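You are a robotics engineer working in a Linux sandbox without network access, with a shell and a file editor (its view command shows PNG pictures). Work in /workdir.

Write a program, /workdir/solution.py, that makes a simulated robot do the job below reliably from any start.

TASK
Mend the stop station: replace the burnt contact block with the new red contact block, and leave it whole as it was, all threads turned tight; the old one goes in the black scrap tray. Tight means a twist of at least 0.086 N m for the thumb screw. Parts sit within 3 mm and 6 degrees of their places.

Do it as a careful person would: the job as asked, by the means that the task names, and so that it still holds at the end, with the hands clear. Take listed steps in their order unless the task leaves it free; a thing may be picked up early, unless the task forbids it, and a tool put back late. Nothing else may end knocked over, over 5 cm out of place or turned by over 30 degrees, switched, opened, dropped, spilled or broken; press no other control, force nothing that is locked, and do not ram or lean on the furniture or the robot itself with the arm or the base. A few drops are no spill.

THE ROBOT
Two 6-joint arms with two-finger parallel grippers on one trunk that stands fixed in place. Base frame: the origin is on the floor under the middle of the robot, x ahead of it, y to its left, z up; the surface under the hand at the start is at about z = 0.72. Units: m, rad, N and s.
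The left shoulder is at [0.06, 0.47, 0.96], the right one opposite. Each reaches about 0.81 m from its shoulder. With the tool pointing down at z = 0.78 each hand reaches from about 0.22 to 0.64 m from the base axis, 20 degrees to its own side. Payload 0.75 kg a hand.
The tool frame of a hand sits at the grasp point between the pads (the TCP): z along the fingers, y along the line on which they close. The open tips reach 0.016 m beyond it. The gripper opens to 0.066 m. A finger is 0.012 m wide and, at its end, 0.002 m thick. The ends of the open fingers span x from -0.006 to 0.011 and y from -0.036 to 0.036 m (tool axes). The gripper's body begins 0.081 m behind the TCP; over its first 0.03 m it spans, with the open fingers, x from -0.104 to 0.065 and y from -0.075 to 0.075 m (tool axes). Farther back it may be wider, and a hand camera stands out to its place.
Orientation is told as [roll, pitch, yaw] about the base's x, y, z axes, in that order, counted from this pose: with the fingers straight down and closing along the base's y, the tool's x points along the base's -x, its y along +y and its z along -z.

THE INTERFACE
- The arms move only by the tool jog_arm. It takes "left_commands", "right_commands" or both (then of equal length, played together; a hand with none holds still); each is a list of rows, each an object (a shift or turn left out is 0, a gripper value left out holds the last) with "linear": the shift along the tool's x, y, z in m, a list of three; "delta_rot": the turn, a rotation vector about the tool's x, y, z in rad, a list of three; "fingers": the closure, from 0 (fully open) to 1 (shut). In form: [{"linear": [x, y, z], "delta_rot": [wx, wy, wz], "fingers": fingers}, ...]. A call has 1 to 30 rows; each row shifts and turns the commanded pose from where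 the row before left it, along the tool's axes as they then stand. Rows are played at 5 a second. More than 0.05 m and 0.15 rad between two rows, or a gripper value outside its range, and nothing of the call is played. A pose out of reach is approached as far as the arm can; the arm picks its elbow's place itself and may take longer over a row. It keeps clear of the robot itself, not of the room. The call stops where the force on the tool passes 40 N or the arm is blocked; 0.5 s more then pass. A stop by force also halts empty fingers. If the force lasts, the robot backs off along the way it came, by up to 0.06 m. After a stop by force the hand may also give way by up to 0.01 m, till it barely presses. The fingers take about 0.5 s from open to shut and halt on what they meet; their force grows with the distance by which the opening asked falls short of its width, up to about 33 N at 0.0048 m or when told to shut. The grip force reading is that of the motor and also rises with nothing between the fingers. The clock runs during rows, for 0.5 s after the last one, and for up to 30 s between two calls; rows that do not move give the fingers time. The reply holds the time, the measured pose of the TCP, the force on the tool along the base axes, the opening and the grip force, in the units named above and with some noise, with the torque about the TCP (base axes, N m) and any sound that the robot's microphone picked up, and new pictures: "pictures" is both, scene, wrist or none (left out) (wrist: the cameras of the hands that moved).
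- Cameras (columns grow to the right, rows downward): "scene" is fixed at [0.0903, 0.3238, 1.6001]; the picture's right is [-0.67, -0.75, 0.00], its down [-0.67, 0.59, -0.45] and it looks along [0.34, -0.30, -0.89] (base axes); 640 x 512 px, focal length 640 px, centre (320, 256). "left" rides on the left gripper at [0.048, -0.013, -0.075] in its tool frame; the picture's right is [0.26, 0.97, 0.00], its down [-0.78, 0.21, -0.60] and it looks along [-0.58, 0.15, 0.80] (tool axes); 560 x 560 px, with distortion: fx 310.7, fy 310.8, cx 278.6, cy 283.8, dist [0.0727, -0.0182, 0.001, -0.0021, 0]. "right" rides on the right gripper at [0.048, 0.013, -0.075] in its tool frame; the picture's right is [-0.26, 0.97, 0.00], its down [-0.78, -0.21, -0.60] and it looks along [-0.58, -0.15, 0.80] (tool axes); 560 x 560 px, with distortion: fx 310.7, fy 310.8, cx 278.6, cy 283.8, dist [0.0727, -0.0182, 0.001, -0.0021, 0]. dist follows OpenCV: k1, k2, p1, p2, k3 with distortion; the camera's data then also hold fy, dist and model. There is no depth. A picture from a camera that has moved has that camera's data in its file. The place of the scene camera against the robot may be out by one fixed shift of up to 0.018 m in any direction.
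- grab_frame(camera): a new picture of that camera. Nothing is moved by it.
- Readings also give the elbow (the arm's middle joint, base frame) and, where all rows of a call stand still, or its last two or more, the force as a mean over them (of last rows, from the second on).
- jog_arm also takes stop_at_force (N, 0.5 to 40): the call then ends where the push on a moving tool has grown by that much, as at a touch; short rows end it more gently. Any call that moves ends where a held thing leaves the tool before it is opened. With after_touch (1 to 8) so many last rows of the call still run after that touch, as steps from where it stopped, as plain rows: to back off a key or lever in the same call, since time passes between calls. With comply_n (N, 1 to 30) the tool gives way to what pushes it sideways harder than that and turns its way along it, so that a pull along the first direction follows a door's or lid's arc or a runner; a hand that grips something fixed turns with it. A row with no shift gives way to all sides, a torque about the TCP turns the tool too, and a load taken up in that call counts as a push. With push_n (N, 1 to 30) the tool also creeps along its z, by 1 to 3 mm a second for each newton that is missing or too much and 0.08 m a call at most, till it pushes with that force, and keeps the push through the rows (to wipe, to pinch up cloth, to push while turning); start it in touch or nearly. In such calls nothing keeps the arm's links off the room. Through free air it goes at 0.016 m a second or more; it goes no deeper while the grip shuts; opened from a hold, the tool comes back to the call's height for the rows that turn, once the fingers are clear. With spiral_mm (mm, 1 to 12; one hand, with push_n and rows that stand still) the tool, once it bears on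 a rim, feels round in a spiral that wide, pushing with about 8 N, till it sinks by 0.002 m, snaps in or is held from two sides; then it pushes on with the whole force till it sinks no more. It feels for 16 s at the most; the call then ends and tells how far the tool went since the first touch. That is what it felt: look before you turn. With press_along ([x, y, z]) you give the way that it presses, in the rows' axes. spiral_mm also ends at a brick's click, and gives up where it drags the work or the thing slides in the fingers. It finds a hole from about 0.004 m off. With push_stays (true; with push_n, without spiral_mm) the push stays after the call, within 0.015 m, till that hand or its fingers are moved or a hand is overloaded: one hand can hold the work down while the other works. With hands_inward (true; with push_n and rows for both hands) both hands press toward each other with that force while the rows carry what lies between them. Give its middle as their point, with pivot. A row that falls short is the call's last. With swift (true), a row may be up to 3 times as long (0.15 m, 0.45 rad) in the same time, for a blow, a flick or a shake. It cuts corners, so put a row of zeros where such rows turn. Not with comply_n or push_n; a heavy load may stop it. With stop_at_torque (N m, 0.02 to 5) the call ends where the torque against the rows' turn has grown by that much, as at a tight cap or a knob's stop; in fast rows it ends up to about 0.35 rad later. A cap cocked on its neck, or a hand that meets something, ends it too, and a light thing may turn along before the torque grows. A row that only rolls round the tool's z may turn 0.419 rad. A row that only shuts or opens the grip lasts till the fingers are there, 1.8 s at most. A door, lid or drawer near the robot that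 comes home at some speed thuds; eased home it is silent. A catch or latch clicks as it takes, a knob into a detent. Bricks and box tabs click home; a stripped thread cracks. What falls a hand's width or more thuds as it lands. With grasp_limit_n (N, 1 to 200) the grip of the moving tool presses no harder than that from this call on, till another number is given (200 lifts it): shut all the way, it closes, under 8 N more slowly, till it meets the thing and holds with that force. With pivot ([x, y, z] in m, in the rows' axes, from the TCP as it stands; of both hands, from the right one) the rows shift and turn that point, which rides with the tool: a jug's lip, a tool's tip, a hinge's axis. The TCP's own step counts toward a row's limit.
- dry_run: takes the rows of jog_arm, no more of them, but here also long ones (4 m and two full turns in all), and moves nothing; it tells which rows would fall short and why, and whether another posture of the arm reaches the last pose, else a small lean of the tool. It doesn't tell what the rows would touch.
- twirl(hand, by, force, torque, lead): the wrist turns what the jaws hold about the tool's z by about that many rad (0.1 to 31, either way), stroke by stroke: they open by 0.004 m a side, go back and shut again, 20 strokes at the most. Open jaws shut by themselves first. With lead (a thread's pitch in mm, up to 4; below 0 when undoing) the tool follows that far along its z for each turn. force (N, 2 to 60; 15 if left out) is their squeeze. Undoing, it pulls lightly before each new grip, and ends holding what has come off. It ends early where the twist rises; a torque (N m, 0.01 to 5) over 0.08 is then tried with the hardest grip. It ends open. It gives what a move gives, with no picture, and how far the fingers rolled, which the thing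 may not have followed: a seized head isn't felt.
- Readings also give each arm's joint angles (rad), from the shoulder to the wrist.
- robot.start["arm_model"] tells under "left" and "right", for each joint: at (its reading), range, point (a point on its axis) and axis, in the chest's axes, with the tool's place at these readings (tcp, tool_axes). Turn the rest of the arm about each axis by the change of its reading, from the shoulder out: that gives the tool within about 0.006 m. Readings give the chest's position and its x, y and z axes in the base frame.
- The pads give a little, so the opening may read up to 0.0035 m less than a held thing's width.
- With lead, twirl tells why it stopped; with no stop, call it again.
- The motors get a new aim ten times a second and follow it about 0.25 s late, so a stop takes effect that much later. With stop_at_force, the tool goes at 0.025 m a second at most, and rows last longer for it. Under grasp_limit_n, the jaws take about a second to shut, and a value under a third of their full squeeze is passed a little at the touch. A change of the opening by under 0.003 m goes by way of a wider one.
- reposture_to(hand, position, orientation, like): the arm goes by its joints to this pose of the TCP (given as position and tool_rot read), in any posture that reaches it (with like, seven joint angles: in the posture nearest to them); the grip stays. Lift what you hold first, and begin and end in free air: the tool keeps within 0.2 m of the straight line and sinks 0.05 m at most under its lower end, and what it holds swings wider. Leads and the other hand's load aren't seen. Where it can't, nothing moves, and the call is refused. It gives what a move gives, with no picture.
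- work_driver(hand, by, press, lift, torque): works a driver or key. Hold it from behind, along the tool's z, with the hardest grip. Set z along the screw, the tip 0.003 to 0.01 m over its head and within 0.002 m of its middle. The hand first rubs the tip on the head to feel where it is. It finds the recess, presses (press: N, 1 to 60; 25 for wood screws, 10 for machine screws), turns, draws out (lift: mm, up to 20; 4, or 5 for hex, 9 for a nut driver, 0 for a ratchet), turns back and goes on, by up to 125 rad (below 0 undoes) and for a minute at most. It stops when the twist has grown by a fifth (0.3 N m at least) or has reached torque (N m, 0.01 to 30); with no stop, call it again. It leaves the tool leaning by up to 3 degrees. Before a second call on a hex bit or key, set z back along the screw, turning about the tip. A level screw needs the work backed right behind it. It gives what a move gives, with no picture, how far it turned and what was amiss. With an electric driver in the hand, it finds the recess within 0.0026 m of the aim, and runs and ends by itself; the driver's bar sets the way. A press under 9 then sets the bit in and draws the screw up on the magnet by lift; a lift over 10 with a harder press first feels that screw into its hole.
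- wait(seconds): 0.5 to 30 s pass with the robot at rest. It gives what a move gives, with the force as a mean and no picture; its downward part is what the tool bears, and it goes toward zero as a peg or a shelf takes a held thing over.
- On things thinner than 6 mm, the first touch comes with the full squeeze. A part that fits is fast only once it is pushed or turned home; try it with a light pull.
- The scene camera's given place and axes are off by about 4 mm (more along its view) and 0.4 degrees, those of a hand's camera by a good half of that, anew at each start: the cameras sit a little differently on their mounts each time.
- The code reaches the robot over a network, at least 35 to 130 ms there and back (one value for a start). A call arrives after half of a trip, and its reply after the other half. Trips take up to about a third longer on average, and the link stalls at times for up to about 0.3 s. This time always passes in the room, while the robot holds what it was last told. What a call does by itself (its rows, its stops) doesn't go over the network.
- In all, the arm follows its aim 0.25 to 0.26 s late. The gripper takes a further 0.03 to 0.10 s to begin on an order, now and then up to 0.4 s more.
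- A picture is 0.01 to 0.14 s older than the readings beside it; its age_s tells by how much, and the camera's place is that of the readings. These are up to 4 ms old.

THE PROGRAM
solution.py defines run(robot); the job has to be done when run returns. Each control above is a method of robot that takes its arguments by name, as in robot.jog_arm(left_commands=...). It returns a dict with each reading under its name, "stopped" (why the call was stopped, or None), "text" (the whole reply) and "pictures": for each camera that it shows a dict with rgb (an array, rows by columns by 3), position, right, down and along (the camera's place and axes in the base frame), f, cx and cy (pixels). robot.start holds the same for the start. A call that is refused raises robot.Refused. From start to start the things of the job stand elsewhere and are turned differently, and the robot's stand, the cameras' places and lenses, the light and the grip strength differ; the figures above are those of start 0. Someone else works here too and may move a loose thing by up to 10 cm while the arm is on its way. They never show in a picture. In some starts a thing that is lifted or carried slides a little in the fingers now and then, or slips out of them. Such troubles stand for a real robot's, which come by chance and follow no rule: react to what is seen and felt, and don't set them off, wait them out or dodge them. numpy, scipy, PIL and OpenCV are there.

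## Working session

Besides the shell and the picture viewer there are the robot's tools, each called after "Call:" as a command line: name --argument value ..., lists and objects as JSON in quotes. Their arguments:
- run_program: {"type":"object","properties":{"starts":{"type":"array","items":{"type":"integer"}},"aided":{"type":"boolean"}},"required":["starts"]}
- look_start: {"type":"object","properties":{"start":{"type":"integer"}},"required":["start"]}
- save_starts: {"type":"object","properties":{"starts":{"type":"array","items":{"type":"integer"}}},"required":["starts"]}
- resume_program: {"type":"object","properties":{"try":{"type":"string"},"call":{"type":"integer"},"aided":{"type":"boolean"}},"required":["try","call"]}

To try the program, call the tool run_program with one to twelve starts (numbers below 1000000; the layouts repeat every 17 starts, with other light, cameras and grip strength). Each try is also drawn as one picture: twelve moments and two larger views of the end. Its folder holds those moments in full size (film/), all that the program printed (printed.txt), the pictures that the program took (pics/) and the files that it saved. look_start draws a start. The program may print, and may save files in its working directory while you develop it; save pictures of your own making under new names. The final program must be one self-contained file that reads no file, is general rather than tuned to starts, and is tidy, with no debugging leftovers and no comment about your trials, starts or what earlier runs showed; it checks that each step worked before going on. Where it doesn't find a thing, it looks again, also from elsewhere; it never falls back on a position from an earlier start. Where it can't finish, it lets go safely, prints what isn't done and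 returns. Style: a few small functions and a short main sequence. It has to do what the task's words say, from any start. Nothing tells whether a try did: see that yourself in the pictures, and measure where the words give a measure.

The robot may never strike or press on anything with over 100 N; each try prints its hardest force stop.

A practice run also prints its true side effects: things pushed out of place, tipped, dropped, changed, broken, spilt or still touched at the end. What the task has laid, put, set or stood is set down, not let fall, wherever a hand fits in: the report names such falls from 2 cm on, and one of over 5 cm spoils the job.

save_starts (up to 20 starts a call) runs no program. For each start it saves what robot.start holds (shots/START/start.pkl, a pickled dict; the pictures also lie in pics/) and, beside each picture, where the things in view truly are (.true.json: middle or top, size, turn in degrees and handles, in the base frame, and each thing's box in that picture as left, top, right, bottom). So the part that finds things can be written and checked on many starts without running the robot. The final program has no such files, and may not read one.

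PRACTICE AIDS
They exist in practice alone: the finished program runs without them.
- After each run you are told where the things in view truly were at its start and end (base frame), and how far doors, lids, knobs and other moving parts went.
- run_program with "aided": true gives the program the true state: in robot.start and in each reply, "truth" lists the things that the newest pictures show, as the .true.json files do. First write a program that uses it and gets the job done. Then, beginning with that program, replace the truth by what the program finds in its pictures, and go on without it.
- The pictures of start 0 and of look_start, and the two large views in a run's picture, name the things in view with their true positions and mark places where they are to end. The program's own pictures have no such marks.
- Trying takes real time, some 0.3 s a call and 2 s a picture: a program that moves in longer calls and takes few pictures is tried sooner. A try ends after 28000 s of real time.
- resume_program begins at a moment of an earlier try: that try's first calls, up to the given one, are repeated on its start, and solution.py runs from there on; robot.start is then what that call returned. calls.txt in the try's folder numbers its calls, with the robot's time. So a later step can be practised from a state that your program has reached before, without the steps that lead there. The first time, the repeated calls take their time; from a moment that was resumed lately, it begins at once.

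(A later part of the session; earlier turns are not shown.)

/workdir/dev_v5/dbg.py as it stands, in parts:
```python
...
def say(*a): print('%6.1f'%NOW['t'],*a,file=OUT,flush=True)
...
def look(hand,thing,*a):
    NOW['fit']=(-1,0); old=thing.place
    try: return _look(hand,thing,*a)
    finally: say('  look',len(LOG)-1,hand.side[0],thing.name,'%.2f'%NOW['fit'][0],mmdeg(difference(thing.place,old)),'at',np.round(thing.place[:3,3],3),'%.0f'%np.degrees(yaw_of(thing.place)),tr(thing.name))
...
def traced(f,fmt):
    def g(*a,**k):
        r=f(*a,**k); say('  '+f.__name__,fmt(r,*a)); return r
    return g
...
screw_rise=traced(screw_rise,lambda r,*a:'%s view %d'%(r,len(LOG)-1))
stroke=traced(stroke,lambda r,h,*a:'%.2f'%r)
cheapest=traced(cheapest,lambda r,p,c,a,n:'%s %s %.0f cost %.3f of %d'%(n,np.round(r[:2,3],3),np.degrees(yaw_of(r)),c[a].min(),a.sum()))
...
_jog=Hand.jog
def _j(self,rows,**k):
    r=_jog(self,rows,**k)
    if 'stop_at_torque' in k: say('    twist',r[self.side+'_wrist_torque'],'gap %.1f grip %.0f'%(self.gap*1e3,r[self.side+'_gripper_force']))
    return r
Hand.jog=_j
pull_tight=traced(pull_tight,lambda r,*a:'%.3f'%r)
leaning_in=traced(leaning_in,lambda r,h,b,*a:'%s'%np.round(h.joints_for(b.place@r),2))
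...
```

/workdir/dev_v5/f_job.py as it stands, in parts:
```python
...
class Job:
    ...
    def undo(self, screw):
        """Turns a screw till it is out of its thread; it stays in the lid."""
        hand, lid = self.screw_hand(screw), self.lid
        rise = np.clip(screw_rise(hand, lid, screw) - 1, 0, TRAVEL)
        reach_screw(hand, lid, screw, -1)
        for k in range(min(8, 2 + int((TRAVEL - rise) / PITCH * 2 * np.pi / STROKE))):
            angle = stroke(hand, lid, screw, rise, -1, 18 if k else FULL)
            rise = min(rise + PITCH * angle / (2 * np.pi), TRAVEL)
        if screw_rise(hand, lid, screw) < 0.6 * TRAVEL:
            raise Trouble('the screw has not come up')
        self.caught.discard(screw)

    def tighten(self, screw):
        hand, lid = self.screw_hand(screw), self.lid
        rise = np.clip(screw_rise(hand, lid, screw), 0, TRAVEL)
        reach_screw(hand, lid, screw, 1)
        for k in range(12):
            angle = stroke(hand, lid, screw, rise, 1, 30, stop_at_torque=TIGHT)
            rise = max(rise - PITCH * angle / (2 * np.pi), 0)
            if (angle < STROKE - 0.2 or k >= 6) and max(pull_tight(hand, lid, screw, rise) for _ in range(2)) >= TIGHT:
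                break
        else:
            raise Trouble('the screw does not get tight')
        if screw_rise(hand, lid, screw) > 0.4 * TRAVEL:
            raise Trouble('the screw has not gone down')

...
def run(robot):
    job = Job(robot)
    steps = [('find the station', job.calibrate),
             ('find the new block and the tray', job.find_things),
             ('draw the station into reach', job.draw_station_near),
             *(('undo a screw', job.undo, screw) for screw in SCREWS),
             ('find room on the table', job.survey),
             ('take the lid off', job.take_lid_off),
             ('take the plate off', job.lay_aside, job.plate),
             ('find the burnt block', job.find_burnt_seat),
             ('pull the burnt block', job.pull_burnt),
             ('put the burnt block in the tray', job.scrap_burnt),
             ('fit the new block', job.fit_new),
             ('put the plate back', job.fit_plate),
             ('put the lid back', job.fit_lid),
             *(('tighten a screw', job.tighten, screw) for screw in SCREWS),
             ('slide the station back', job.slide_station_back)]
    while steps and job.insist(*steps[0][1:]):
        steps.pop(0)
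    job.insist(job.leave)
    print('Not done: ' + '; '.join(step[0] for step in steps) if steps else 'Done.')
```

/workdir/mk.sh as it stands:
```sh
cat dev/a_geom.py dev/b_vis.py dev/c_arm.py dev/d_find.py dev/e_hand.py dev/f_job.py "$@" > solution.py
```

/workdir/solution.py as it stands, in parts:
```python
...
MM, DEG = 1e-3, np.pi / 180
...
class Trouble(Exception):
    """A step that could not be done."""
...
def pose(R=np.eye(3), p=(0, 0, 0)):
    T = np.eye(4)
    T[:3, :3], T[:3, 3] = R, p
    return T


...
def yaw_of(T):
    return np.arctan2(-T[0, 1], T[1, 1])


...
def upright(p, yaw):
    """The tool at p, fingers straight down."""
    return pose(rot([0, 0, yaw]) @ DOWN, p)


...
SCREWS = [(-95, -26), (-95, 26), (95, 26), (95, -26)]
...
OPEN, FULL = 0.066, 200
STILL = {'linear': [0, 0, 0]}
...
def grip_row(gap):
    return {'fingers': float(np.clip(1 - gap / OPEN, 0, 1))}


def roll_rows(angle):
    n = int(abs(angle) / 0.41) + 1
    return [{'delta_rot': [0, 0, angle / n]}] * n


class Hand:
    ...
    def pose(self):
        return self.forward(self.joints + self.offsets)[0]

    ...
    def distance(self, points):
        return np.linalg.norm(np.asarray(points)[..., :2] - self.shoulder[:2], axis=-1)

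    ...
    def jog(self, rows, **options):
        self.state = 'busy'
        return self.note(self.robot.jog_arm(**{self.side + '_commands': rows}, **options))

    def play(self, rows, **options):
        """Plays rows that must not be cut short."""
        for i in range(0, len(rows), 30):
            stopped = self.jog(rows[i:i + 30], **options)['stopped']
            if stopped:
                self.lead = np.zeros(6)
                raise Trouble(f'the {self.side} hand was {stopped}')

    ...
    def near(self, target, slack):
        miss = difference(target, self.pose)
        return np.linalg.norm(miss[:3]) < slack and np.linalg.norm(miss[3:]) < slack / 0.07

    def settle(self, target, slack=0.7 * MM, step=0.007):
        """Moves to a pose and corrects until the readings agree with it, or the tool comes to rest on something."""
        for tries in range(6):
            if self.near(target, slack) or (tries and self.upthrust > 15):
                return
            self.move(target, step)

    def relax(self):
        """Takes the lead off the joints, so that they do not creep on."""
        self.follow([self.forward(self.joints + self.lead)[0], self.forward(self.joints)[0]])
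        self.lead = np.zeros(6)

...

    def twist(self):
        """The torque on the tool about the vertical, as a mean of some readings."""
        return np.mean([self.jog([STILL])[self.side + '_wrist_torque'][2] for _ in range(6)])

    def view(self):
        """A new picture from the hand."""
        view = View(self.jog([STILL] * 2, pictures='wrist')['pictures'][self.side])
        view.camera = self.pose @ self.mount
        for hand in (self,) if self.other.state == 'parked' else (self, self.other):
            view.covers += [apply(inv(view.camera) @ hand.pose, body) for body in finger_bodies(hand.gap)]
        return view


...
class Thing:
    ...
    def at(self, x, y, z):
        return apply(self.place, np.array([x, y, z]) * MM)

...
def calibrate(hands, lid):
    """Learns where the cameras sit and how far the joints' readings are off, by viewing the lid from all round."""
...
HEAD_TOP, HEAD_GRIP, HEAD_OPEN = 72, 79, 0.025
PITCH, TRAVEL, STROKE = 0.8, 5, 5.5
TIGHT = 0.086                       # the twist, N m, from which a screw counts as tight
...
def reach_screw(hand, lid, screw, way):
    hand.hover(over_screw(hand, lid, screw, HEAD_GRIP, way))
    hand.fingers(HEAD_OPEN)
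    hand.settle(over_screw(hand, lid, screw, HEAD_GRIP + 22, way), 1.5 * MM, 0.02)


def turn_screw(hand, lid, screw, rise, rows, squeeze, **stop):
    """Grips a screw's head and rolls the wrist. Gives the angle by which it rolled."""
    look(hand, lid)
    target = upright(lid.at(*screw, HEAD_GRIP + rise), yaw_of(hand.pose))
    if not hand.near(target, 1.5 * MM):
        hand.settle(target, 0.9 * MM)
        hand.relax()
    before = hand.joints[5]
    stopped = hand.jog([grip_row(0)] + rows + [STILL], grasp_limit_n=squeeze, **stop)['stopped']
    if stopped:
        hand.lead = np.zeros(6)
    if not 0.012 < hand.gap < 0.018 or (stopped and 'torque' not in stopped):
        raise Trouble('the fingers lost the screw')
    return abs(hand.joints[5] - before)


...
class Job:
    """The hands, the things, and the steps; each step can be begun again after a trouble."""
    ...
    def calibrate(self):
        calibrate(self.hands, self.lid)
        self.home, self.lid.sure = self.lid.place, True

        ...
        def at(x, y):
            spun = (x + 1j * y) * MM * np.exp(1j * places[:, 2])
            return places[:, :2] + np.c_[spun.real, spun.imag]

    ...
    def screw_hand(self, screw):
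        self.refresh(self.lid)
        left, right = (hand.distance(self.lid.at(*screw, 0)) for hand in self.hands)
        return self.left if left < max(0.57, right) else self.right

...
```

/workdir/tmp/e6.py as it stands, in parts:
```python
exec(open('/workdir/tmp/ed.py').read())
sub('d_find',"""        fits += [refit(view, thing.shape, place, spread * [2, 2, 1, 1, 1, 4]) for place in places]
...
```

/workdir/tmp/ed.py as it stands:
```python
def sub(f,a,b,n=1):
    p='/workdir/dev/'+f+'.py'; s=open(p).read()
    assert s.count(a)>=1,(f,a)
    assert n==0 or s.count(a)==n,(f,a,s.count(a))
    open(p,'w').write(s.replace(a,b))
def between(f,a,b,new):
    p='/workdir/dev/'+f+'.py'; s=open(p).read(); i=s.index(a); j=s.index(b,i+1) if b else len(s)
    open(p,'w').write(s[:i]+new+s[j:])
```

Call:
run_program --starts '[1004,1007,1008]' --aided true

```text
start 1004: the program ran to its end; ended at 675 s after 421 calls; force stops 0; side effects: none; picture: runs/050_start1004/film.png
truly, at the start (base frame, m): stop station base middle [0.351, 0.075, 0.741], turned -73.0 degrees; stop station lid middle [0.353, 0.066, 0.764], turned -73.0 degrees; red contact block middle [0.461, 0.065, 0.735], turned -133.0 degrees; red button head middle [0.339, 0.114, 0.789], turned -73.0 degrees; green button head middle [0.353, 0.066, 0.784], turned -73.0 degrees; blue button head middle [0.368, 0.018, 0.784], turned -73.0 degrees; thumb screw middle [0.301, 0.15, 0.762], turned -73.0 degrees; thumb screw middle [0.351, 0.165, 0.762], turned -73.0 degrees; thumb screw middle [0.355, -0.032, 0.762], turned -73.0 degrees; thumb screw middle [0.405, -0.017, 0.762], turned -73.0 degrees; black scrap tray top [0.41, -0.149, 0.724], turned -157.0 degrees; screw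 stand middle [0.42, 0.245, 0.744], turned -90.0 degrees; small white cup middle [0.58, 0.4, 0.759], turned -90.0 degrees; circuit board middle [0.58, 0.18, 0.729], turned -86.0 degrees; battery pack middle [0.62, 0.3, 0.731], turned -80.0 degrees; hex key middle [0.655, 0.14, 0.722], turned -85.0 degrees
truly, at the end (base frame, m): stop station base middle [0.354, 0.08, 0.741], turned -75.0 degrees; stop station lid middle [0.356, 0.071, 0.764], turned -75.0 degrees; red contact block middle [0.461, 0.065, 0.735], turned -133.0 degrees; red button head middle [0.343, 0.119, 0.789], turned -75.0 degrees; green button head middle [0.356, 0.071, 0.784], turned -75.0 degrees; blue button head middle [0.369, 0.023, 0.784], turned -75.0 degrees; thumb screw middle [0.306, 0.156, 0.762], turned -75.0 degrees; thumb screw middle [0.356, 0.169, 0.762], turned -116.0 degrees; thumb screw middle [0.356, -0.028, 0.762], turned -75.0 degrees; thumb screw middle [0.406, -0.014, 0.762], turned -75.0 degrees; black scrap tray top [0.41, -0.149, 0.724], turned -157.0 degrees; screw stand middle [0.42, 0.245, 0.744], turned -90.0 degrees; circuit board middle [0.58, 0.18, 0.729], turned -86.0 degrees; test button middle [0.592, 0.01, 0.772], slid to -0.0 (shut 0.0, open 0.004); battery pack middle [0.62, 0.3, 0.731], turned -80.0 degrees; hex key middle [0.655, 0.14, 0.722], turned -85.0 degrees
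truly, parts that move: flash button slides from 0 (shut) to 4 (open) mm: -0 at the start, -0 to -0 on the way, -0 at the end; test button slides from 0 (shut) to 4 (open) mm: -0 at the start, -0 to -0 on the way, -0 at the end; tester lid clamp turns from 0 (shut) to 90 (open) degrees: 90 at the start, 90 to 90 on the way, 90 at the end

start 1007: the program ran to its end; ended at 216 s after 107 calls; force stops 0; side effects: none; picture: runs/050_start1007/film.png
truly, at the start (base frame, m): stop station base middle [0.351, -0.022, 0.741], turned -138.0 degrees; stop station lid middle [0.344, -0.028, 0.764], turned -138.0 degrees; red contact block middle [0.406, 0.117, 0.735], turned 100.0 degrees; red button head middle [0.381, 0.006, 0.789], turned -138.0 degrees; green button head middle [0.344, -0.028, 0.784], turned -138.0 degrees; blue button head middle [0.307, -0.062, 0.784], turned -138.0 degrees; thumb screw middle [0.397, 0.055, 0.762], turned -138.0 degrees; thumb screw middle [0.432, 0.017, 0.762], turned -138.0 degrees; thumb screw middle [0.256, -0.073, 0.762], turned -138.0 degrees; thumb screw middle [0.291, -0.111, 0.762], turned -138.0 degrees; black scrap tray top [0.343, -0.195, 0.724], turned -81.0 degrees; black scrap tray middle [0.343, -0.195, 0.732], turned -81.0 degrees; screw stand middle [0.37, 0.195, 0.744], turned -90.0 degrees; flash button middle [0.542, -0.09, 0.772], slid to -0.0 (shut 0.0, open 0.004); tester lid clamp middle [0.621, -0.218, 0.817], turned to 90.0 degrees (shut 0.0, open 90.0); test button middle [0.542, -0.04, 0.772], slid to -0.0 (shut 0.0, open 0.004)
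truly, at the end (base frame, m): stop station base middle [0.355, -0.027, 0.741], turned -141.0 degrees; stop station lid middle [0.348, -0.032, 0.764], turned -141.0 degrees; red contact block middle [0.406, 0.117, 0.735], turned 100.0 degrees; red button head middle [0.387, -0.001, 0.789], turned -141.0 degrees; green button head middle [0.348, -0.032, 0.784], turned -141.0 degrees; blue button head middle [0.309, -0.064, 0.784], turned -141.0 degrees; thumb screw middle [0.405, 0.048, 0.762], turned -141.0 degrees; thumb screw middle [0.438, 0.007, 0.762], turned -149.0 degrees; thumb screw middle [0.258, -0.072, 0.762], turned -141.0 degrees; thumb screw middle [0.29, -0.112, 0.762], turned -141.0 degrees; black scrap tray top [0.343, -0.195, 0.724], turned -81.0 degrees; test button middle [0.542, -0.04, 0.772], slid to -0.0 (shut 0.0, open 0.004); flash button middle [0.542, -0.09, 0.772], slid to -0.0 (shut 0.0, open 0.004); circuit board middle [0.53, 0.13, 0.729], turned -86.0 degrees; hex key middle [0.605, 0.09, 0.722], turned -85.0 degrees; screw stand middle [0.37, 0.195, 0.744], turned -90.0 degrees
truly, parts that move: flash button slides from 0 (shut) to 4 (open) mm: -0 at the start, -0 to -0 on the way, -0 at the end; tester lid clamp turns from 0 (shut) to 90 (open) degrees: 90 at the start, 90 to 90 on the way, 90 at the end; test button slides from 0 (shut) to 4 (open) mm: -0 at the start, -0 to -0 on the way, -0 at the end

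start 1008: the program ran to its end; ended at 412 s after 230 calls; force stops 0; side effects: none; picture: runs/050_start1008/film.png
truly, at the start (base frame, m): stop station base middle [0.329, 0.149, 0.741], turned -91.0 degrees; stop station lid middle [0.329, 0.14, 0.764], turned -91.0 degrees; red contact block middle [0.262, 0.083, 0.735], turned 16.0 degrees; red button head middle [0.33, 0.19, 0.789], turned -91.0 degrees; green button head middle [0.329, 0.14, 0.784], turned -91.0 degrees; blue button head middle [0.328, 0.09, 0.784], turned -91.0 degrees; thumb screw middle [0.305, 0.236, 0.762], turned -91.0 degrees; thumb screw middle [0.357, 0.235, 0.762], turned -91.0 degrees; thumb screw middle [0.301, 0.046, 0.762], turned -91.0 degrees; thumb screw middle [0.353, 0.045, 0.762], turned -91.0 degrees; black scrap tray top [0.453, 0.026, 0.724], turned 56.0 degrees; black scrap tray middle [0.453, 0.026, 0.732], turned 56.0 degrees; screw stand middle [0.42, 0.395, 0.744], turned -90.0 degrees; small white cup middle [0.58, 0.55, 0.759], turned -90.0 degrees; circuit board middle [0.58, 0.33, 0.729], turned -86.0 degrees; battery pack middle [0.62, 0.45, 0.731], turned -80.0 degrees
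truly, at the end (base frame, m): stop station base middle [0.32, 0.137, 0.741], turned -87.0 degrees; stop station lid middle [0.32, 0.128, 0.764], turned -87.0 degrees; red contact block middle [0.262, 0.083, 0.735], turned 16.0 degrees; red button head middle [0.318, 0.178, 0.789], turned -87.0 degrees; green button head middle [0.32, 0.128, 0.784], turned -87.0 degrees; blue button head middle [0.323, 0.078, 0.784], turned -87.0 degrees; thumb screw middle [0.289, 0.221, 0.762], turned -87.0 degrees; thumb screw middle [0.341, 0.224, 0.762], turned -125.0 degrees; thumb screw middle [0.299, 0.032, 0.762], turned -87.0 degrees; thumb screw middle [0.351, 0.034, 0.762], turned -87.0 degrees; black scrap tray top [0.453, 0.026, 0.724], turned 56.0 degrees; screw stand middle [0.42, 0.395, 0.744], turned -90.0 degrees; black scrap tray middle [0.453, 0.026, 0.732], turned 56.0 degrees; circuit board middle [0.58, 0.33, 0.729], turned -86.0 degrees; test button middle [0.592, 0.16, 0.772], slid to -0.0 (shut 0.0, open 0.004); flash button middle [0.592, 0.11, 0.772], slid to -0.0 (shut 0.0, open 0.004)
truly, parts that move: flash button slides from 0 (shut) to 4 (open) mm: -0 at the start, -0 to -0 on the way, -0 at the end; test button slides from 0 (shut) to 4 (open) mm: -0 at the start, -0 to -0 on the way, -0 at the end; tester lid clamp turns from 0 (shut) to 90 (open) degrees: 90 at the start, 90 to 90 on the way, 90 at the end
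```

```bash
cd /workdir; for s in 1004 1007 1008; do echo == $s; cat runs/050_start$s/tt.txt | cut -c1-330 | awk '{printf "%s%s", ($2=="UNDONE"||$2=="twirl"||$2=="SLIP")?"\n":" | ", $0}'; done
```

```text
== 1004

l UNDONE -> -46  | l stop0.05 -> -74 rolled 0.49 False  | l stop0.10 -> -108 rolled 0.59 False  | l pull -> -158 -0.097 
l SLIP STROKE -> -35  | l pull -> -37 -0.028  | l stop0.05 -> -37 rolled 0.18 True  | l stop0.10 -> -37 rolled 0.17 True  | l long pull -> -39 
l UNDONE -> -100  | l stop0.05 -> -128 rolled 0.49 False  | l stop0.10 -> -161 rolled 0.59 False  | l pull -> 148 0.047 
l twirl -> 109 None '' 
l SLIP STROKE -> -39  | l pull -> -39 0.042  | l stop0.05 -> -39 rolled 0.20 True  | l stop0.10 -> -41 rolled 0.58 False 
l twirl -> -41 'the twist at the wrist rose to the torque asked for' ''  | l long pull -> -43 
l UNDONE -> -102  | l stop0.05 -> -130 rolled 0.49 False  | l stop0.10 -> -163 rolled 0.58 False  | l pull -> 147 0.008 
l SLIP STROKE -> -36  | l pull -> -38 0.030  | l stop0.05 -> -37 rolled 0.04 True  | l stop0.10 -> -37 rolled 0.15 True  | l long pull -> -40 
l UNDONE -> -102  | l stop0.05 -> -130 rolled 0.51 False  | l stop0.10 -> -164 rolled 0.60 False  | l pull -> 146 0.137 
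l twirl -> 105 None '' 
l SLIP STROKE -> -38  | l pull -> -39 0.093  | l stop0.05 -> -40 rolled 0.19 True  | l stop0.10 -> -40 rolled 0.20 True 
l twirl -> -40 'the twist at the wrist rose to the torque asked for' ''  | Traceback (most recent call last): |   File "solution.py", line 1558, in run |     turn_screw(h,lid,screw,0,roll_rows(0.15)*20,30); h.play([grip_row(HEAD_OPEN)]+roll_rows(-3)); rep(h,'long pull') |     ~~~~~~~~~~^^^^^^^^^^^^^^^^^^^^^^^^^^^^^^^^^^^^^ |   File "solution.py", line 1024, in turn_screw |     raise Trouble('the fingers lost the screw') | <run_path>.Trouble: the fingers lost the screw | == 1007

l UNDONE -> -45  | l stop0.05 -> -73 rolled 0.50 False  | l stop0.10 -> -107 rolled 0.59 False  | l pull -> -156 -0.032  | Traceback (most recent call last): |   File "solution.py", line 1555, in run |     stroke(h,lid,screw,0,1,30); rep(h,'SLIP STROKE') |     ~~~~~~^^^^^^^^^^^^^^^^^^^^ |   File "solution.py", line 1457, in g |     r=f(*a,**k); say('  '+f.__name__,fmt(r,*a)); return r |   File "solution.py", line 1030, in stroke |     angle = turn_screw(hand, lid, screw, rise, roll_rows(way * STROKE), squeeze, **stop) |   File "solution.py", line 1024, in turn_screw |     raise Trouble('the fingers lost the screw') | <run_path>.Trouble: the fingers lost the screw | == 1008

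l UNDONE -> -46  | l stop0.05 -> -74 rolled 0.49 False  | l stop0.10 -> -108 rolled 0.59 False  | l pull -> -160 -0.002 
l SLIP STROKE -> -36  | l pull -> -37 0.080  | l stop0.05 -> -38 rolled 0.34 True  | l stop0.10 -> -39 rolled 0.58 False  | l long pull -> -41 
l UNDONE -> -99  | l stop0.05 -> -127 rolled 0.49 False  | l stop0.10 -> -161 rolled 0.59 False  | l pull -> 148 0.015 
l twirl -> 108 None '' 
l SLIP STROKE -> -36  | l pull -> -37 -0.028  | l stop0.05 -> -37 rolled 0.09 True  | l stop0.10 -> -38 rolled 0.34 True  | Traceback (most recent call last): |   File "solution.py", line 1557, in run |     if k%2: tw(h,screw); reach_screw(h,lid,screw,1) |             ~~^^^^^^^^^ |   File "solution.py", line 1545, in tw |     rep(h,'twirl',repr(r['stopped']),repr(r['text'][:r['text'].find('t: ')][:260])) |     ~~~^^^^^^^^^^^^^^^^^^^^^^^^^^^^^^^^^^^^^^^^^^^^^^^^^^^^^^^^^^^^^^^^^^^^^^^^^^^^ |   File "solution.py", line 1538, in rep |     def rep(h,tag,*a): print(h.side[0],tag,'-> %d'%ang(h),*a,h.heard,file=f,flush=True); h.heard='' |                                                    ~~~^^^ |   File "solution.py", line 1537, in ang |     look(h,lid); s=NOW['truth']['thumb screw']; L=NOW['truth']['stop station lid']; return int((s['yaw']-L['yaw']+180)%360-180) |     ~~~~^^^^^^^ |   File "solution.py", line 1445, in look |     try: return _look(hand,thing,*a) |                 ~~~~~^^^^^^^^^^^^^^^ |   File "solution.py", line 654, in look |     raise Trouble(f'the {thing.name} is not where it was') | <run_path>.Trouble: the lid is not where it was | 
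```

```bash
cd /workdir; cat > tmp/x_tt.py <<'E'

def run(robot):
    job=Job(robot); job.calibrate(); lid=job.lid; f=open('tt.txt','w')
    def ang(h):
        look(h,lid,.03); s=NOW['truth']['thumb screw']; L=NOW['truth']['stop station lid']; return int((s['yaw']-L['yaw']+180)%360-180)
    def turn(h,screw,off,rows,**k):
        target=upright(lid.at(*screw,HEAD_GRIP),yaw_of(h.pose))@pose(p=[-off*MM,0,0])
        if not h.near(target,1.0*MM): h.settle(target,.8*MM); h.relax()
        j=h.joints[5]; st=h.jog([grip_row(0)]+rows+[STILL],grasp_limit_n=30,**k)['stopped']; a=j-h.joints[5]; g=h.gap
        if st: h.lead=np.zeros(6)
        h.play([grip_row(HEAD_OPEN)]+roll_rows(-a)); return '%s%.0f%s'%('STOP ' if st else '',np.degrees(a),'' if .012<g<.018 else ' LOST')
    try:
      for screw in (SCREWS[0],SCREWS[2]):
        h=job.screw_hand(screw)
        if h.distance(lid.at(*screw,0))>0.59: screw=SCREWS[3]; h=job.screw_hand(screw)
        if h.distance(lid.at(*screw,0))>0.59: continue
        reach_screw(h,lid,screw,0)
        for thr in (.05,.086,.11,.14):
          for off in (0,2.5):
            a=ang(h); turn(h,screw,1,roll_rows(-(8-a)*DEG/8)*8); a0=ang(h)
            r1=turn(h,screw,off,roll_rows(.035)*28,stop_at_torque=thr); a1=ang(h)
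            r2=turn(h,screw,off,roll_rows(.15)*6); a2=ang(h)
            r3=turn(h,screw,off,roll_rows(.035)*14,stop_at_torque=thr); a3=ang(h)
            print(h.side[0],'thr',thr,'off',off,'from',a0,'|',r1,'->',a1,'| pull',r2,'->',a2,'|',r3,'->',a3,h.heard,file=f,flush=True)
    except Exception: print(traceback.format_exc()[-300:],file=f)
    f.close()
E
sh mk.sh dev/dbg.py > /dev/null; cat tmp/x_tt.py >> solution.py
```

```text
(no output)
```

Call:
run_program --starts '[1006,1007]' --aided true

```text
start 1006: the program ran to its end; ended at 379 s after 224 calls; force stops 0; side effects: none; picture: runs/051_start1006/film.png
truly, at the start (base frame, m): stop station base middle [0.457, 0.13, 0.741], turned -63.0 degrees; stop station lid middle [0.461, 0.122, 0.764], turned -63.0 degrees; red contact block middle [0.332, 0.207, 0.735], turned -136.0 degrees; red button head middle [0.439, 0.167, 0.789], turned -63.0 degrees; green button head middle [0.461, 0.122, 0.784], turned -63.0 degrees; blue button head middle [0.484, 0.078, 0.784], turned -63.0 degrees; thumb screw middle [0.395, 0.195, 0.762], turned -63.0 degrees; thumb screw middle [0.441, 0.219, 0.762], turned -63.0 degrees; thumb screw middle [0.481, 0.026, 0.762], turned -63.0 degrees; thumb screw middle [0.527, 0.049, 0.762], turned -63.0 degrees; black scrap tray top [0.498, -0.066, 0.724], turned -101.0 degrees; screw stand middle [0.47, 0.295, 0.744], turned -90.0 degrees; black scrap tray middle [0.498, -0.066, 0.732], turned -101.0 degrees; circuit board middle [0.63, 0.23, 0.729], turned -86.0 degrees; test button middle [0.642, 0.06, 0.772], slid to -0.0 (shut 0.0, open 0.004); small white cup middle [0.63, 0.45, 0.759], turned -90.0 degrees
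truly, at the end (base frame, m): stop station base middle [0.457, 0.133, 0.741], turned -65.0 degrees; stop station lid middle [0.461, 0.125, 0.764], turned -65.0 degrees; red contact block middle [0.332, 0.207, 0.735], turned -136.0 degrees; red button head middle [0.44, 0.17, 0.789], turned -65.0 degrees; green button head middle [0.461, 0.125, 0.784], turned -65.0 degrees; blue button head middle [0.483, 0.08, 0.784], turned -65.0 degrees; thumb screw middle [0.397, 0.2, 0.762], turned -101.0 degrees; thumb screw middle [0.444, 0.222, 0.762], turned -65.0 degrees; thumb screw middle [0.478, 0.028, 0.762], turned -65.0 degrees; thumb screw middle [0.525, 0.05, 0.762], turned -65.0 degrees; black scrap tray top [0.498, -0.066, 0.724], turned -101.0 degrees; screw stand middle [0.47, 0.295, 0.744], turned -90.0 degrees; circuit board middle [0.63, 0.23, 0.729], turned -86.0 degrees; test button middle [0.642, 0.06, 0.772], slid to -0.0 (shut 0.0, open 0.004); black scrap tray middle [0.498, -0.066, 0.732], turned -101.0 degrees; hex key middle [0.705, 0.19, 0.722], turned -85.0 degrees
truly, parts that move: test button slides from 0 (shut) to 4 (open) mm: -0 at the start, -0 to -0 on the way, -0 at the end; flash button slides from 0 (shut) to 4 (open) mm: -0 at the start, -0 to -0 on the way, -0 at the end; tester lid clamp turns from 0 (shut) to 90 (open) degrees: 90 at the start, 90 to 90 on the way, 90 at the end

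start 1007: the program ran to its end; ended at 571 s after 356 calls; force stops 0; side effects: station screw is still touched; picture: runs/051_start1007/film.png
truly, at the start (base frame, m): stop station base middle [0.351, -0.022, 0.741], turned -138.0 degrees; stop station lid middle [0.344, -0.028, 0.764], turned -138.0 degrees; red contact block middle [0.406, 0.117, 0.735], turned 100.0 degrees; red button head middle [0.381, 0.006, 0.789], turned -138.0 degrees; green button head middle [0.344, -0.028, 0.784], turned -138.0 degrees; blue button head middle [0.307, -0.062, 0.784], turned -138.0 degrees; thumb screw middle [0.397, 0.055, 0.762], turned -138.0 degrees; thumb screw middle [0.432, 0.017, 0.762], turned -138.0 degrees; thumb screw middle [0.256, -0.073, 0.762], turned -138.0 degrees; thumb screw middle [0.291, -0.111, 0.762], turned -138.0 degrees; black scrap tray top [0.343, -0.195, 0.724], turned -81.0 degrees; black scrap tray middle [0.343, -0.195, 0.732], turned -81.0 degrees; screw stand middle [0.37, 0.195, 0.744], turned -90.0 degrees; flash button middle [0.542, -0.09, 0.772], slid to -0.0 (shut 0.0, open 0.004); tester lid clamp middle [0.621, -0.218, 0.817], turned to 90.0 degrees (shut 0.0, open 90.0); test button middle [0.542, -0.04, 0.772], slid to -0.0 (shut 0.0, open 0.004)
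truly, at the end (base frame, m): stop station base middle [0.355, -0.022, 0.741], turned -142.0 degrees; stop station lid middle [0.347, -0.027, 0.764], turned -142.0 degrees; red contact block middle [0.406, 0.117, 0.735], turned 100.0 degrees; red button head middle [0.387, 0.004, 0.789], turned -142.0 degrees; green button head middle [0.347, -0.027, 0.784], turned -142.0 degrees; blue button head middle [0.308, -0.058, 0.784], turned -142.0 degrees; thumb screw middle [0.406, 0.052, 0.762], turned -178.0 degrees; thumb screw middle [0.438, 0.011, 0.762], turned -142.0 degrees; thumb screw middle [0.257, -0.065, 0.762], turned -142.0 degrees; thumb screw middle [0.289, -0.106, 0.762], turned -176.0 degrees; black scrap tray top [0.343, -0.195, 0.724], turned -81.0 degrees; black scrap tray middle [0.343, -0.195, 0.732], turned -81.0 degrees; flash button middle [0.542, -0.09, 0.772], slid to -0.0 (shut 0.0, open 0.004); test button middle [0.542, -0.04, 0.772], slid to -0.0 (shut 0.0, open 0.004); screw stand middle [0.37, 0.195, 0.744], turned -90.0 degrees; circuit board middle [0.53, 0.13, 0.729], turned -86.0 degrees
truly, parts that move: flash button slides from 0 (shut) to 4 (open) mm: -0 at the start, -0 to -0 on the way, -0 at the end; tester lid clamp turns from 0 (shut) to 90 (open) degrees: 90 at the start, 90 to 90 on the way, 90 at the end; test button slides from 0 (shut) to 4 (open) mm: -0 at the start, -0 to -0 on the way, -0 at the end
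```

```bash
cd /workdir; for s in 1006 1007; do echo == $s; cat runs/051_start$s/tt.txt; done
```

```text
== 1006
l thr 0.05 off 0 from 7 | STOP 19 -> -12 | pull 49 -> -35 | STOP 2 -> -35 
l thr 0.05 off 2.5 from 6 | STOP 27 -> -18 | pull 50 -> -35 | STOP 1 -> -35 
l thr 0.086 off 0 from 6 | STOP 19 -> -13 | pull 50 -> -35 | STOP 1 -> -35 
l thr 0.086 off 2.5 from 6 | STOP 32 -> -22 | pull 50 -> -34 | STOP 5 -> -34 
l thr 0.11 off 0 from 4 | STOP 23 -> -18 | pull 50 -> -34 | STOP 1 -> -34 
l thr 0.11 off 2.5 from 4 | STOP 44 -> -31 | pull 50 -> -34 | 27 -> -40 
l thr 0.14 off 0 from 6 | 55 -> -34 | pull 50 -> -36 | 26 -> -38 
l thr 0.14 off 2.5 from 0 | STOP 50 -> -31 | pull 50 -> -33 | STOP 22 -> -36 
== 1007
l thr 0.05 off 0 from 8 | STOP 28 -> -20 | pull 50 -> -34 | STOP 2 -> -34 
l thr 0.05 off 2.5 from 4 | STOP 22 -> -16 | pull 50 -> -32 | STOP 2 -> -33 
l thr 0.086 off 0 from 4 | STOP 25 -> -17 | pull 50 -> -35 | STOP 2 -> -35 
l thr 0.086 off 2.5 from 7 | STOP 26 -> -17 | pull 50 -> -35 | STOP 4 -> -36 
l thr 0.11 off 0 from 7 | STOP 37 -> -24 | pull 50 -> -35 | STOP 2 -> -35 
l thr 0.11 off 2.5 from 8 | STOP 30 -> -19 | pull 50 -> -36 | STOP 6 -> -36 
l thr 0.14 off 0 from 6 | STOP 50 -> -31 | pull 51 -> -34 | STOP 4 -> -35 
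l thr 0.14 off 2.5 from 7 | STOP 50 -> -33 | pull 50 -> -35 | STOP 6 -> -36 
r thr 0.05 off 0 from 8 | STOP -23 -> -15 | pull -50 -> -33 | STOP -3 -> -33 
^^^^^^^^^^^^
  File "solution.py", line 1481, in _m
    _move(self,target,step)
    ~~~~~^^^^^^^^^^^^^^^^^^
  File "solution.py", line 484, in move
    raise Trouble(f'the {self.side} hand cannot reach {target[:3, 3].round(3)}')
<run_path>.Trouble: the right hand cannot reach [ 0.294 -0.109  0.799]
```

```bash
cd /workdir; cat > tmp/e.py <<'E'
exec(open('/workdir/tmp/ed.py').read())
between('e_hand','def turn_screw(',None,'''def stroke(hand, lid, screw, rise, rows, squeeze=30, **stop):
    """Grips a screw's head, rolls, lets go and winds back. Gives the screw's new rise, and whether it resisted."""
    look(hand, lid)
    target = upright(lid.at(*screw, HEAD_GRIP + rise), yaw_of(hand.pose))
    if not hand.near(target, 1.5 * MM):
        hand.settle(target, 0.9 * MM)
        hand.relax()
    before, angle = hand.joints[5], sum(row['delta_rot'][2] for row in rows)
    stopped = hand.jog([grip_row(0)] + rows + [STILL], grasp_limit_n=squeeze, **stop)['stopped']
    if stopped:
        hand.lead, angle = np.zeros(6), abs(hand.joints[5] - before)
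    if not 0.012 < hand.gap < 0.018 or (stopped and 'torque' not in stopped):
        raise Trouble('the fingers lost the screw')
    hand.play([grip_row(HEAD_OPEN)] + roll_rows(-angle))
    return np.clip(rise - PITCH * angle / (2 * np.pi), 0, TRAVEL), bool(stopped)


def pull_tight(hand, lid, screw, rise):
    """Turns a screw that resists on till the fingers slip. Gives whether it then bears the twist asked for."""
    def resists():
        return stroke(hand, lid, screw, rise, roll_rows(0.035) * 14, stop_at_torque=1.1 * TIGHT)[1]

    if not resists():
        return False
    stroke(hand, lid, screw, rise, roll_rows(0.15) * 6)
    return resists()
''')
sub('f_job','''            angle = stroke(hand, lid, screw, rise, -1, 18 if k else FULL)
            rise = min(rise + PITCH * angle / (2 * np.pi), TRAVEL)
''','''            rise, _ = stroke(hand, lid, screw, rise, roll_rows(-STROKE), 18 if k else FULL)
''')
between('f_job','''        rise = np.clip(screw_rise(hand, lid, screw), 0, TRAVEL)''','''        else:
            raise Trouble('the screw does not get tight')''','''        rise, resists = np.clip(screw_rise(hand, lid, screw), 0, TRAVEL), False
        reach_screw(hand, lid, screw, 1)
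        for _ in range(13):
            if (resists or rise < PITCH) and pull_tight(hand, lid, screw, rise):
                break
            rise, resists = stroke(hand, lid, screw, rise, roll_rows(STROKE), stop_at_torque=0.9 * TIGHT)
''')
sub('f_job','''job.tighten, screw) for screw in SCREWS),''','''job.tighten, screw) for screw in 2 * SCREWS),''')
between('c_arm','    def twist(self):','    def view(self):','')
sub('dbg',"stroke=traced(stroke,lambda r,h,*a:'%.2f'%r)","""_stroke=stroke
def stroke(h,lid,screw,rise,rows,*a,**k):
    NOW['j']=None; r=_stroke(h,lid,screw,rise,rows,*a,**k); say('  stroke %.2f rolled %.2f rise %.2f %s'%(sum(x['delta_rot'][2] for x in rows),NOW['rolled'],r[0],'STOP'*r[1])); return r""")
sub('dbg',"""    r=_jog(self,rows,**k)
    if 'stop_at_torque' in k:""","""    j=self.joints[5]; r=_jog(self,rows,**k)
    if 'grasp_limit_n' in k: NOW['rolled']=abs(self.joints[5]-j)
    if 0:""")
sub('dbg',"pull_tight=traced(pull_tight,lambda r,*a:'%.3f'%r)","pull_tight=traced(pull_tight,lambda r,*a:'%s'%r)")
E
python3 tmp/e.py; sed -n '/def undo/,/def shut/p' dev/f_job.py; cat > tmp/tight.sh <<'E'
# per tighten step: true screw angle before each stroke, and the stroke (F full, t test, p pull; * stopped)
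for r in "$@"; do echo $r; awk '/STEP/{if(t&&l)print "   "l; l=""; t=($4=="tighten")} t&&/look/&&/screw/{a=$NF} t&&/screw_rise/{l=l" ["$3" "a"]"} t&&/TROUBLE/{l=l" TROUBLE"} t&&/ stroke /{k=($3>5)?"F":($3>0.8)?"p":"t"; if(k=="F"&&$NF!="STOP"&&$7>1.5) l=l"."; else l=l" "a k ($NF=="STOP"?"*"$5:"")}' $r/log.txt; done
E
sh mk.sh dev/dbg.py; python3 -c "import ast;ast.parse(open('solution.py').read())"
```

```text
    def undo(self, screw):
        """Turns a screw till it is out of its thread; it stays in the lid."""
        hand, lid = self.screw_hand(screw), self.lid
        rise = np.clip(screw_rise(hand, lid, screw) - 1, 0, TRAVEL)
        reach_screw(hand, lid, screw, -1)
        for k in range(min(8, 2 + int((TRAVEL - rise) / PITCH * 2 * np.pi / STROKE))):
            rise, _ = stroke(hand, lid, screw, rise, roll_rows(-STROKE), 18 if k else FULL)
        if screw_rise(hand, lid, screw) < 0.6 * TRAVEL:
            raise Trouble('the screw has not come up')
        self.caught.discard(screw)

    def tighten(self, screw):
        hand, lid = self.screw_hand(screw), self.lid
        rise, resists = np.clip(screw_rise(hand, lid, screw), 0, TRAVEL), False
        reach_screw(hand, lid, screw, 1)
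        for _ in range(13):
            if (resists or rise < PITCH) and pull_tight(hand, lid, screw, rise):
                break
            rise, resists = stroke(hand, lid, screw, rise, roll_rows(STROKE), stop_at_torque=0.9 * TIGHT)
        else:
            raise Trouble('the screw does not get tight')
        if screw_rise(hand, lid, screw) > 0.4 * TRAVEL:
            raise Trouble('the screw has not gone down')

    def shut(self):
```

Call:
run_program --starts '[1004,1006,1007,1010]' --aided true

```text
start 1004: the program ran to its end; ended at 1932 s after 1053 calls; force stops 0; side effects: none; picture: runs/052_start1004/film.png
truly, at the start (base frame, m): stop station base middle [0.351, 0.075, 0.741], turned -73.0 degrees; stop station lid middle [0.353, 0.066, 0.764], turned -73.0 degrees; red contact block middle [0.461, 0.065, 0.735], turned -133.0 degrees; red button head middle [0.339, 0.114, 0.789], turned -73.0 degrees; green button head middle [0.353, 0.066, 0.784], turned -73.0 degrees; blue button head middle [0.368, 0.018, 0.784], turned -73.0 degrees; thumb screw middle [0.301, 0.15, 0.762], turned -73.0 degrees; thumb screw middle [0.351, 0.165, 0.762], turned -73.0 degrees; thumb screw middle [0.355, -0.032, 0.762], turned -73.0 degrees; thumb screw middle [0.405, -0.017, 0.762], turned -73.0 degrees; black scrap tray top [0.41, -0.149, 0.724], turned -157.0 degrees; screw stand middle [0.42, 0.245, 0.744], turned -90.0 degrees; small white cup middle [0.58, 0.4, 0.759], turned -90.0 degrees; circuit board middle [0.58, 0.18, 0.729], turned -86.0 degrees; battery pack middle [0.62, 0.3, 0.731], turned -80.0 degrees; hex key middle [0.655, 0.14, 0.722], turned -85.0 degrees
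truly, at the end (base frame, m): stop station base middle [0.351, 0.073, 0.741], turned -73.0 degrees; stop station lid middle [0.354, 0.065, 0.764], turned -73.0 degrees; red button head middle [0.339, 0.112, 0.789], turned -73.0 degrees; green button head middle [0.354, 0.065, 0.784], turned -73.0 degrees; blue button head middle [0.369, 0.017, 0.784], turned -73.0 degrees; thumb screw middle [0.301, 0.148, 0.762], turned -132.0 degrees; thumb screw middle [0.351, 0.163, 0.762], turned -122.0 degrees; thumb screw middle [0.357, -0.034, 0.762], turned -108.0 degrees; thumb screw middle [0.407, -0.019, 0.762], turned -104.0 degrees; burnt contact block middle [0.413, -0.147, 0.739], turned 133.0 degrees; black scrap tray top [0.411, -0.148, 0.724], turned -157.0 degrees; screw stand middle [0.42, 0.245, 0.744], turned -90.0 degrees
truly, parts that move: flash button slides from 0 (shut) to 4 (open) mm: -0 at the start, -0 to -0 on the way, -0 at the end; test button slides from 0 (shut) to 4 (open) mm: -0 at the start, -0 to -0 on the way, -0 at the end; tester lid clamp turns from 0 (shut) to 90 (open) degrees: 90 at the start, 90 to 90 on the way, 90 at the end; tester lid turns from 0 (shut) to 100 (open) degrees: -0 at the start, -0 to -0 on the way, -0 at the end; sprung pin bed slides from 0 (shut) to 1 (open) mm: -0 at the start, -0 to -0 on the way, -0 at the end
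Done.

start 1006: the program ran to its end; ended at 1920 s after 1059 calls; force stops 0; side effects: none; picture: runs/052_start1006/film.png
truly, at the start (base frame, m): stop station base middle [0.457, 0.13, 0.741], turned -63.0 degrees; stop station lid middle [0.461, 0.122, 0.764], turned -63.0 degrees; red contact block middle [0.332, 0.207, 0.735], turned -136.0 degrees; red button head middle [0.439, 0.167, 0.789], turned -63.0 degrees; green button head middle [0.461, 0.122, 0.784], turned -63.0 degrees; blue button head middle [0.484, 0.078, 0.784], turned -63.0 degrees; thumb screw middle [0.395, 0.195, 0.762], turned -63.0 degrees; thumb screw middle [0.441, 0.219, 0.762], turned -63.0 degrees; thumb screw middle [0.481, 0.026, 0.762], turned -63.0 degrees; thumb screw middle [0.527, 0.049, 0.762], turned -63.0 degrees; black scrap tray top [0.498, -0.066, 0.724], turned -101.0 degrees; screw stand middle [0.47, 0.295, 0.744], turned -90.0 degrees; black scrap tray middle [0.498, -0.066, 0.732], turned -101.0 degrees; circuit board middle [0.63, 0.23, 0.729], turned -86.0 degrees; test button middle [0.642, 0.06, 0.772], slid to -0.0 (shut 0.0, open 0.004); small white cup middle [0.63, 0.45, 0.759], turned -90.0 degrees
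truly, at the end (base frame, m): stop station base middle [0.459, 0.131, 0.741], turned -63.0 degrees; stop station lid middle [0.463, 0.123, 0.764], turned -63.0 degrees; red button head middle [0.44, 0.168, 0.789], turned -63.0 degrees; green button head middle [0.463, 0.123, 0.784], turned -63.0 degrees; blue button head middle [0.485, 0.078, 0.784], turned -63.0 degrees; thumb screw middle [0.397, 0.196, 0.762], turned -104.0 degrees; thumb screw middle [0.443, 0.22, 0.762], turned -111.0 degrees; thumb screw middle [0.482, 0.027, 0.762], turned -110.0 degrees; thumb screw middle [0.529, 0.05, 0.762], turned -149.0 degrees; burnt contact block middle [0.497, -0.067, 0.739], turned 133.0 degrees; black scrap tray top [0.5, -0.065, 0.724], turned -101.0 degrees; screw stand middle [0.47, 0.295, 0.744], turned -90.0 degrees; small white cup middle [0.63, 0.45, 0.759], turned -90.0 degrees
truly, parts that move: test button slides from 0 (shut) to 4 (open) mm: -0 at the start, -0 to -0 on the way, -0 at the end; flash button slides from 0 (shut) to 4 (open) mm: -0 at the start, -0 to -0 on the way, -0 at the end; tester lid clamp turns from 0 (shut) to 90 (open) degrees: 90 at the start, 90 to 90 on the way, 90 at the end; tester lid turns from 0 (shut) to 100 (open) degrees: -0 at the start, -0 to -0 on the way, -0 at the end; sprung pin bed slides from 0 (shut) to 1 (open) mm: -0 at the start, -0 to -0 on the way, -0 at the end
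Done.

start 1007: the program ran to its end; ended at 2235 s after 1120 calls; force stops 0; side effects: none; picture: runs/052_start1007/film.png
truly, at the start (base frame, m): stop station base middle [0.351, -0.022, 0.741], turned -138.0 degrees; stop station lid middle [0.344, -0.028, 0.764], turned -138.0 degrees; red contact block middle [0.406, 0.117, 0.735], turned 100.0 degrees; red button head middle [0.381, 0.006, 0.789], turned -138.0 degrees; green button head middle [0.344, -0.028, 0.784], turned -138.0 degrees; blue button head middle [0.307, -0.062, 0.784], turned -138.0 degrees; thumb screw middle [0.397, 0.055, 0.762], turned -138.0 degrees; thumb screw middle [0.432, 0.017, 0.762], turned -138.0 degrees; thumb screw middle [0.256, -0.073, 0.762], turned -138.0 degrees; thumb screw middle [0.291, -0.111, 0.762], turned -138.0 degrees; black scrap tray top [0.343, -0.195, 0.724], turned -81.0 degrees; black scrap tray middle [0.343, -0.195, 0.732], turned -81.0 degrees; screw stand middle [0.37, 0.195, 0.744], turned -90.0 degrees; flash button middle [0.542, -0.09, 0.772], slid to -0.0 (shut 0.0, open 0.004); tester lid clamp middle [0.621, -0.218, 0.817], turned to 90.0 degrees (shut 0.0, open 90.0); test button middle [0.542, -0.04, 0.772], slid to -0.0 (shut 0.0, open 0.004)
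truly, at the end (base frame, m): stop station base middle [0.347, -0.009, 0.741], turned -134.0 degrees; stop station lid middle [0.341, -0.015, 0.764], turned -134.0 degrees; red button head middle [0.375, 0.021, 0.789], turned -134.0 degrees; green button head middle [0.341, -0.015, 0.784], turned -134.0 degrees; blue button head middle [0.306, -0.051, 0.784], turned -134.0 degrees; thumb screw middle [0.387, 0.071, 0.762], turned -176.0 degrees; thumb screw middle [0.425, 0.036, 0.762], turned 175.0 degrees; thumb screw middle [0.256, -0.066, 0.762], turned 162.0 degrees; thumb screw middle [0.293, -0.102, 0.762], turned 173.0 degrees; burnt contact block middle [0.345, -0.193, 0.739], turned 134.0 degrees; black scrap tray top [0.343, -0.195, 0.724], turned -81.0 degrees; small white cup middle [0.53, 0.35, 0.759], turned -90.0 degrees; screw stand middle [0.37, 0.195, 0.744], turned -90.0 degrees; black scrap tray middle [0.343, -0.195, 0.732], turned -81.0 degrees; green cup nest middle [0.705, -0.615, 0.857], turned -90.0 degrees
truly, parts that move: flash button slides from 0 (shut) to 4 (open) mm: -0 at the start, -0 to -0 on the way, -0 at the end; tester lid clamp turns from 0 (shut) to 90 (open) degrees: 90 at the start, 90 to 90 on the way, 90 at the end; test button slides from 0 (shut) to 4 (open) mm: -0 at the start, -0 to -0 on the way, -0 at the end; tester lid turns from 0 (shut) to 100 (open) degrees: -0 at the start, -0 to -0 on the way, -0 at the end
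Done.

start 1010: the program ran to its end; ended at 1764 s after 963 calls; force stops 0; side effects: none; picture: runs/052_start1010/film.png
truly, at the start (base frame, m): stop station base middle [0.32, 0.157, 0.741], turned -87.0 degrees; stop station lid middle [0.321, 0.148, 0.764], turned -87.0 degrees; red contact block middle [0.3, -0.071, 0.735], turned -13.0 degrees; red button head middle [0.318, 0.198, 0.789], turned -87.0 degrees; green button head middle [0.321, 0.148, 0.784], turned -87.0 degrees; blue button head middle [0.324, 0.098, 0.784], turned -87.0 degrees; thumb screw middle [0.289, 0.241, 0.762], turned -87.0 degrees; thumb screw middle [0.341, 0.244, 0.762], turned -87.0 degrees; thumb screw middle [0.301, 0.052, 0.762], turned -87.0 degrees; thumb screw middle [0.352, 0.055, 0.762], turned -87.0 degrees; black scrap tray top [0.454, 0.105, 0.724], turned -31.0 degrees; screw stand middle [0.42, 0.345, 0.744], turned -90.0 degrees; circuit board middle [0.58, 0.28, 0.729], turned -86.0 degrees; black scrap tray middle [0.454, 0.105, 0.732], turned -31.0 degrees; test button middle [0.592, 0.11, 0.772], slid to -0.0 (shut 0.0, open 0.004); battery pack middle [0.62, 0.4, 0.731], turned -80.0 degrees
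truly, at the end (base frame, m): stop station base middle [0.321, 0.157, 0.741], turned -87.0 degrees; stop station lid middle [0.322, 0.148, 0.764], turned -87.0 degrees; red button head middle [0.319, 0.198, 0.789], turned -87.0 degrees; green button head middle [0.322, 0.148, 0.784], turned -87.0 degrees; blue button head middle [0.325, 0.098, 0.784], turned -87.0 degrees; thumb screw middle [0.29, 0.241, 0.762], turned -144.0 degrees; thumb screw middle [0.342, 0.244, 0.762], turned -136.0 degrees; thumb screw middle [0.301, 0.051, 0.762], turned -132.0 degrees; thumb screw middle [0.353, 0.054, 0.762], turned 176.0 degrees; burnt contact block middle [0.455, 0.104, 0.739], turned -133.0 degrees; black scrap tray top [0.455, 0.105, 0.724], turned -31.0 degrees; screw stand middle [0.42, 0.345, 0.744], turned -90.0 degrees; battery pack middle [0.62, 0.4, 0.731], turned -80.0 degrees; circuit board middle [0.58, 0.28, 0.729], turned -86.0 degrees
truly, parts that move: test button slides from 0 (shut) to 4 (open) mm: -0 at the start, -0 to -0 on the way, -0 at the end; flash button slides from 0 (shut) to 4 (open) mm: -0 at the start, -0 to -0 on the way, -0 at the end; tester lid clamp turns from 0 (shut) to 90 (open) degrees: 90 at the start, 90 to 90 on the way, 90 at the end
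Done.
```

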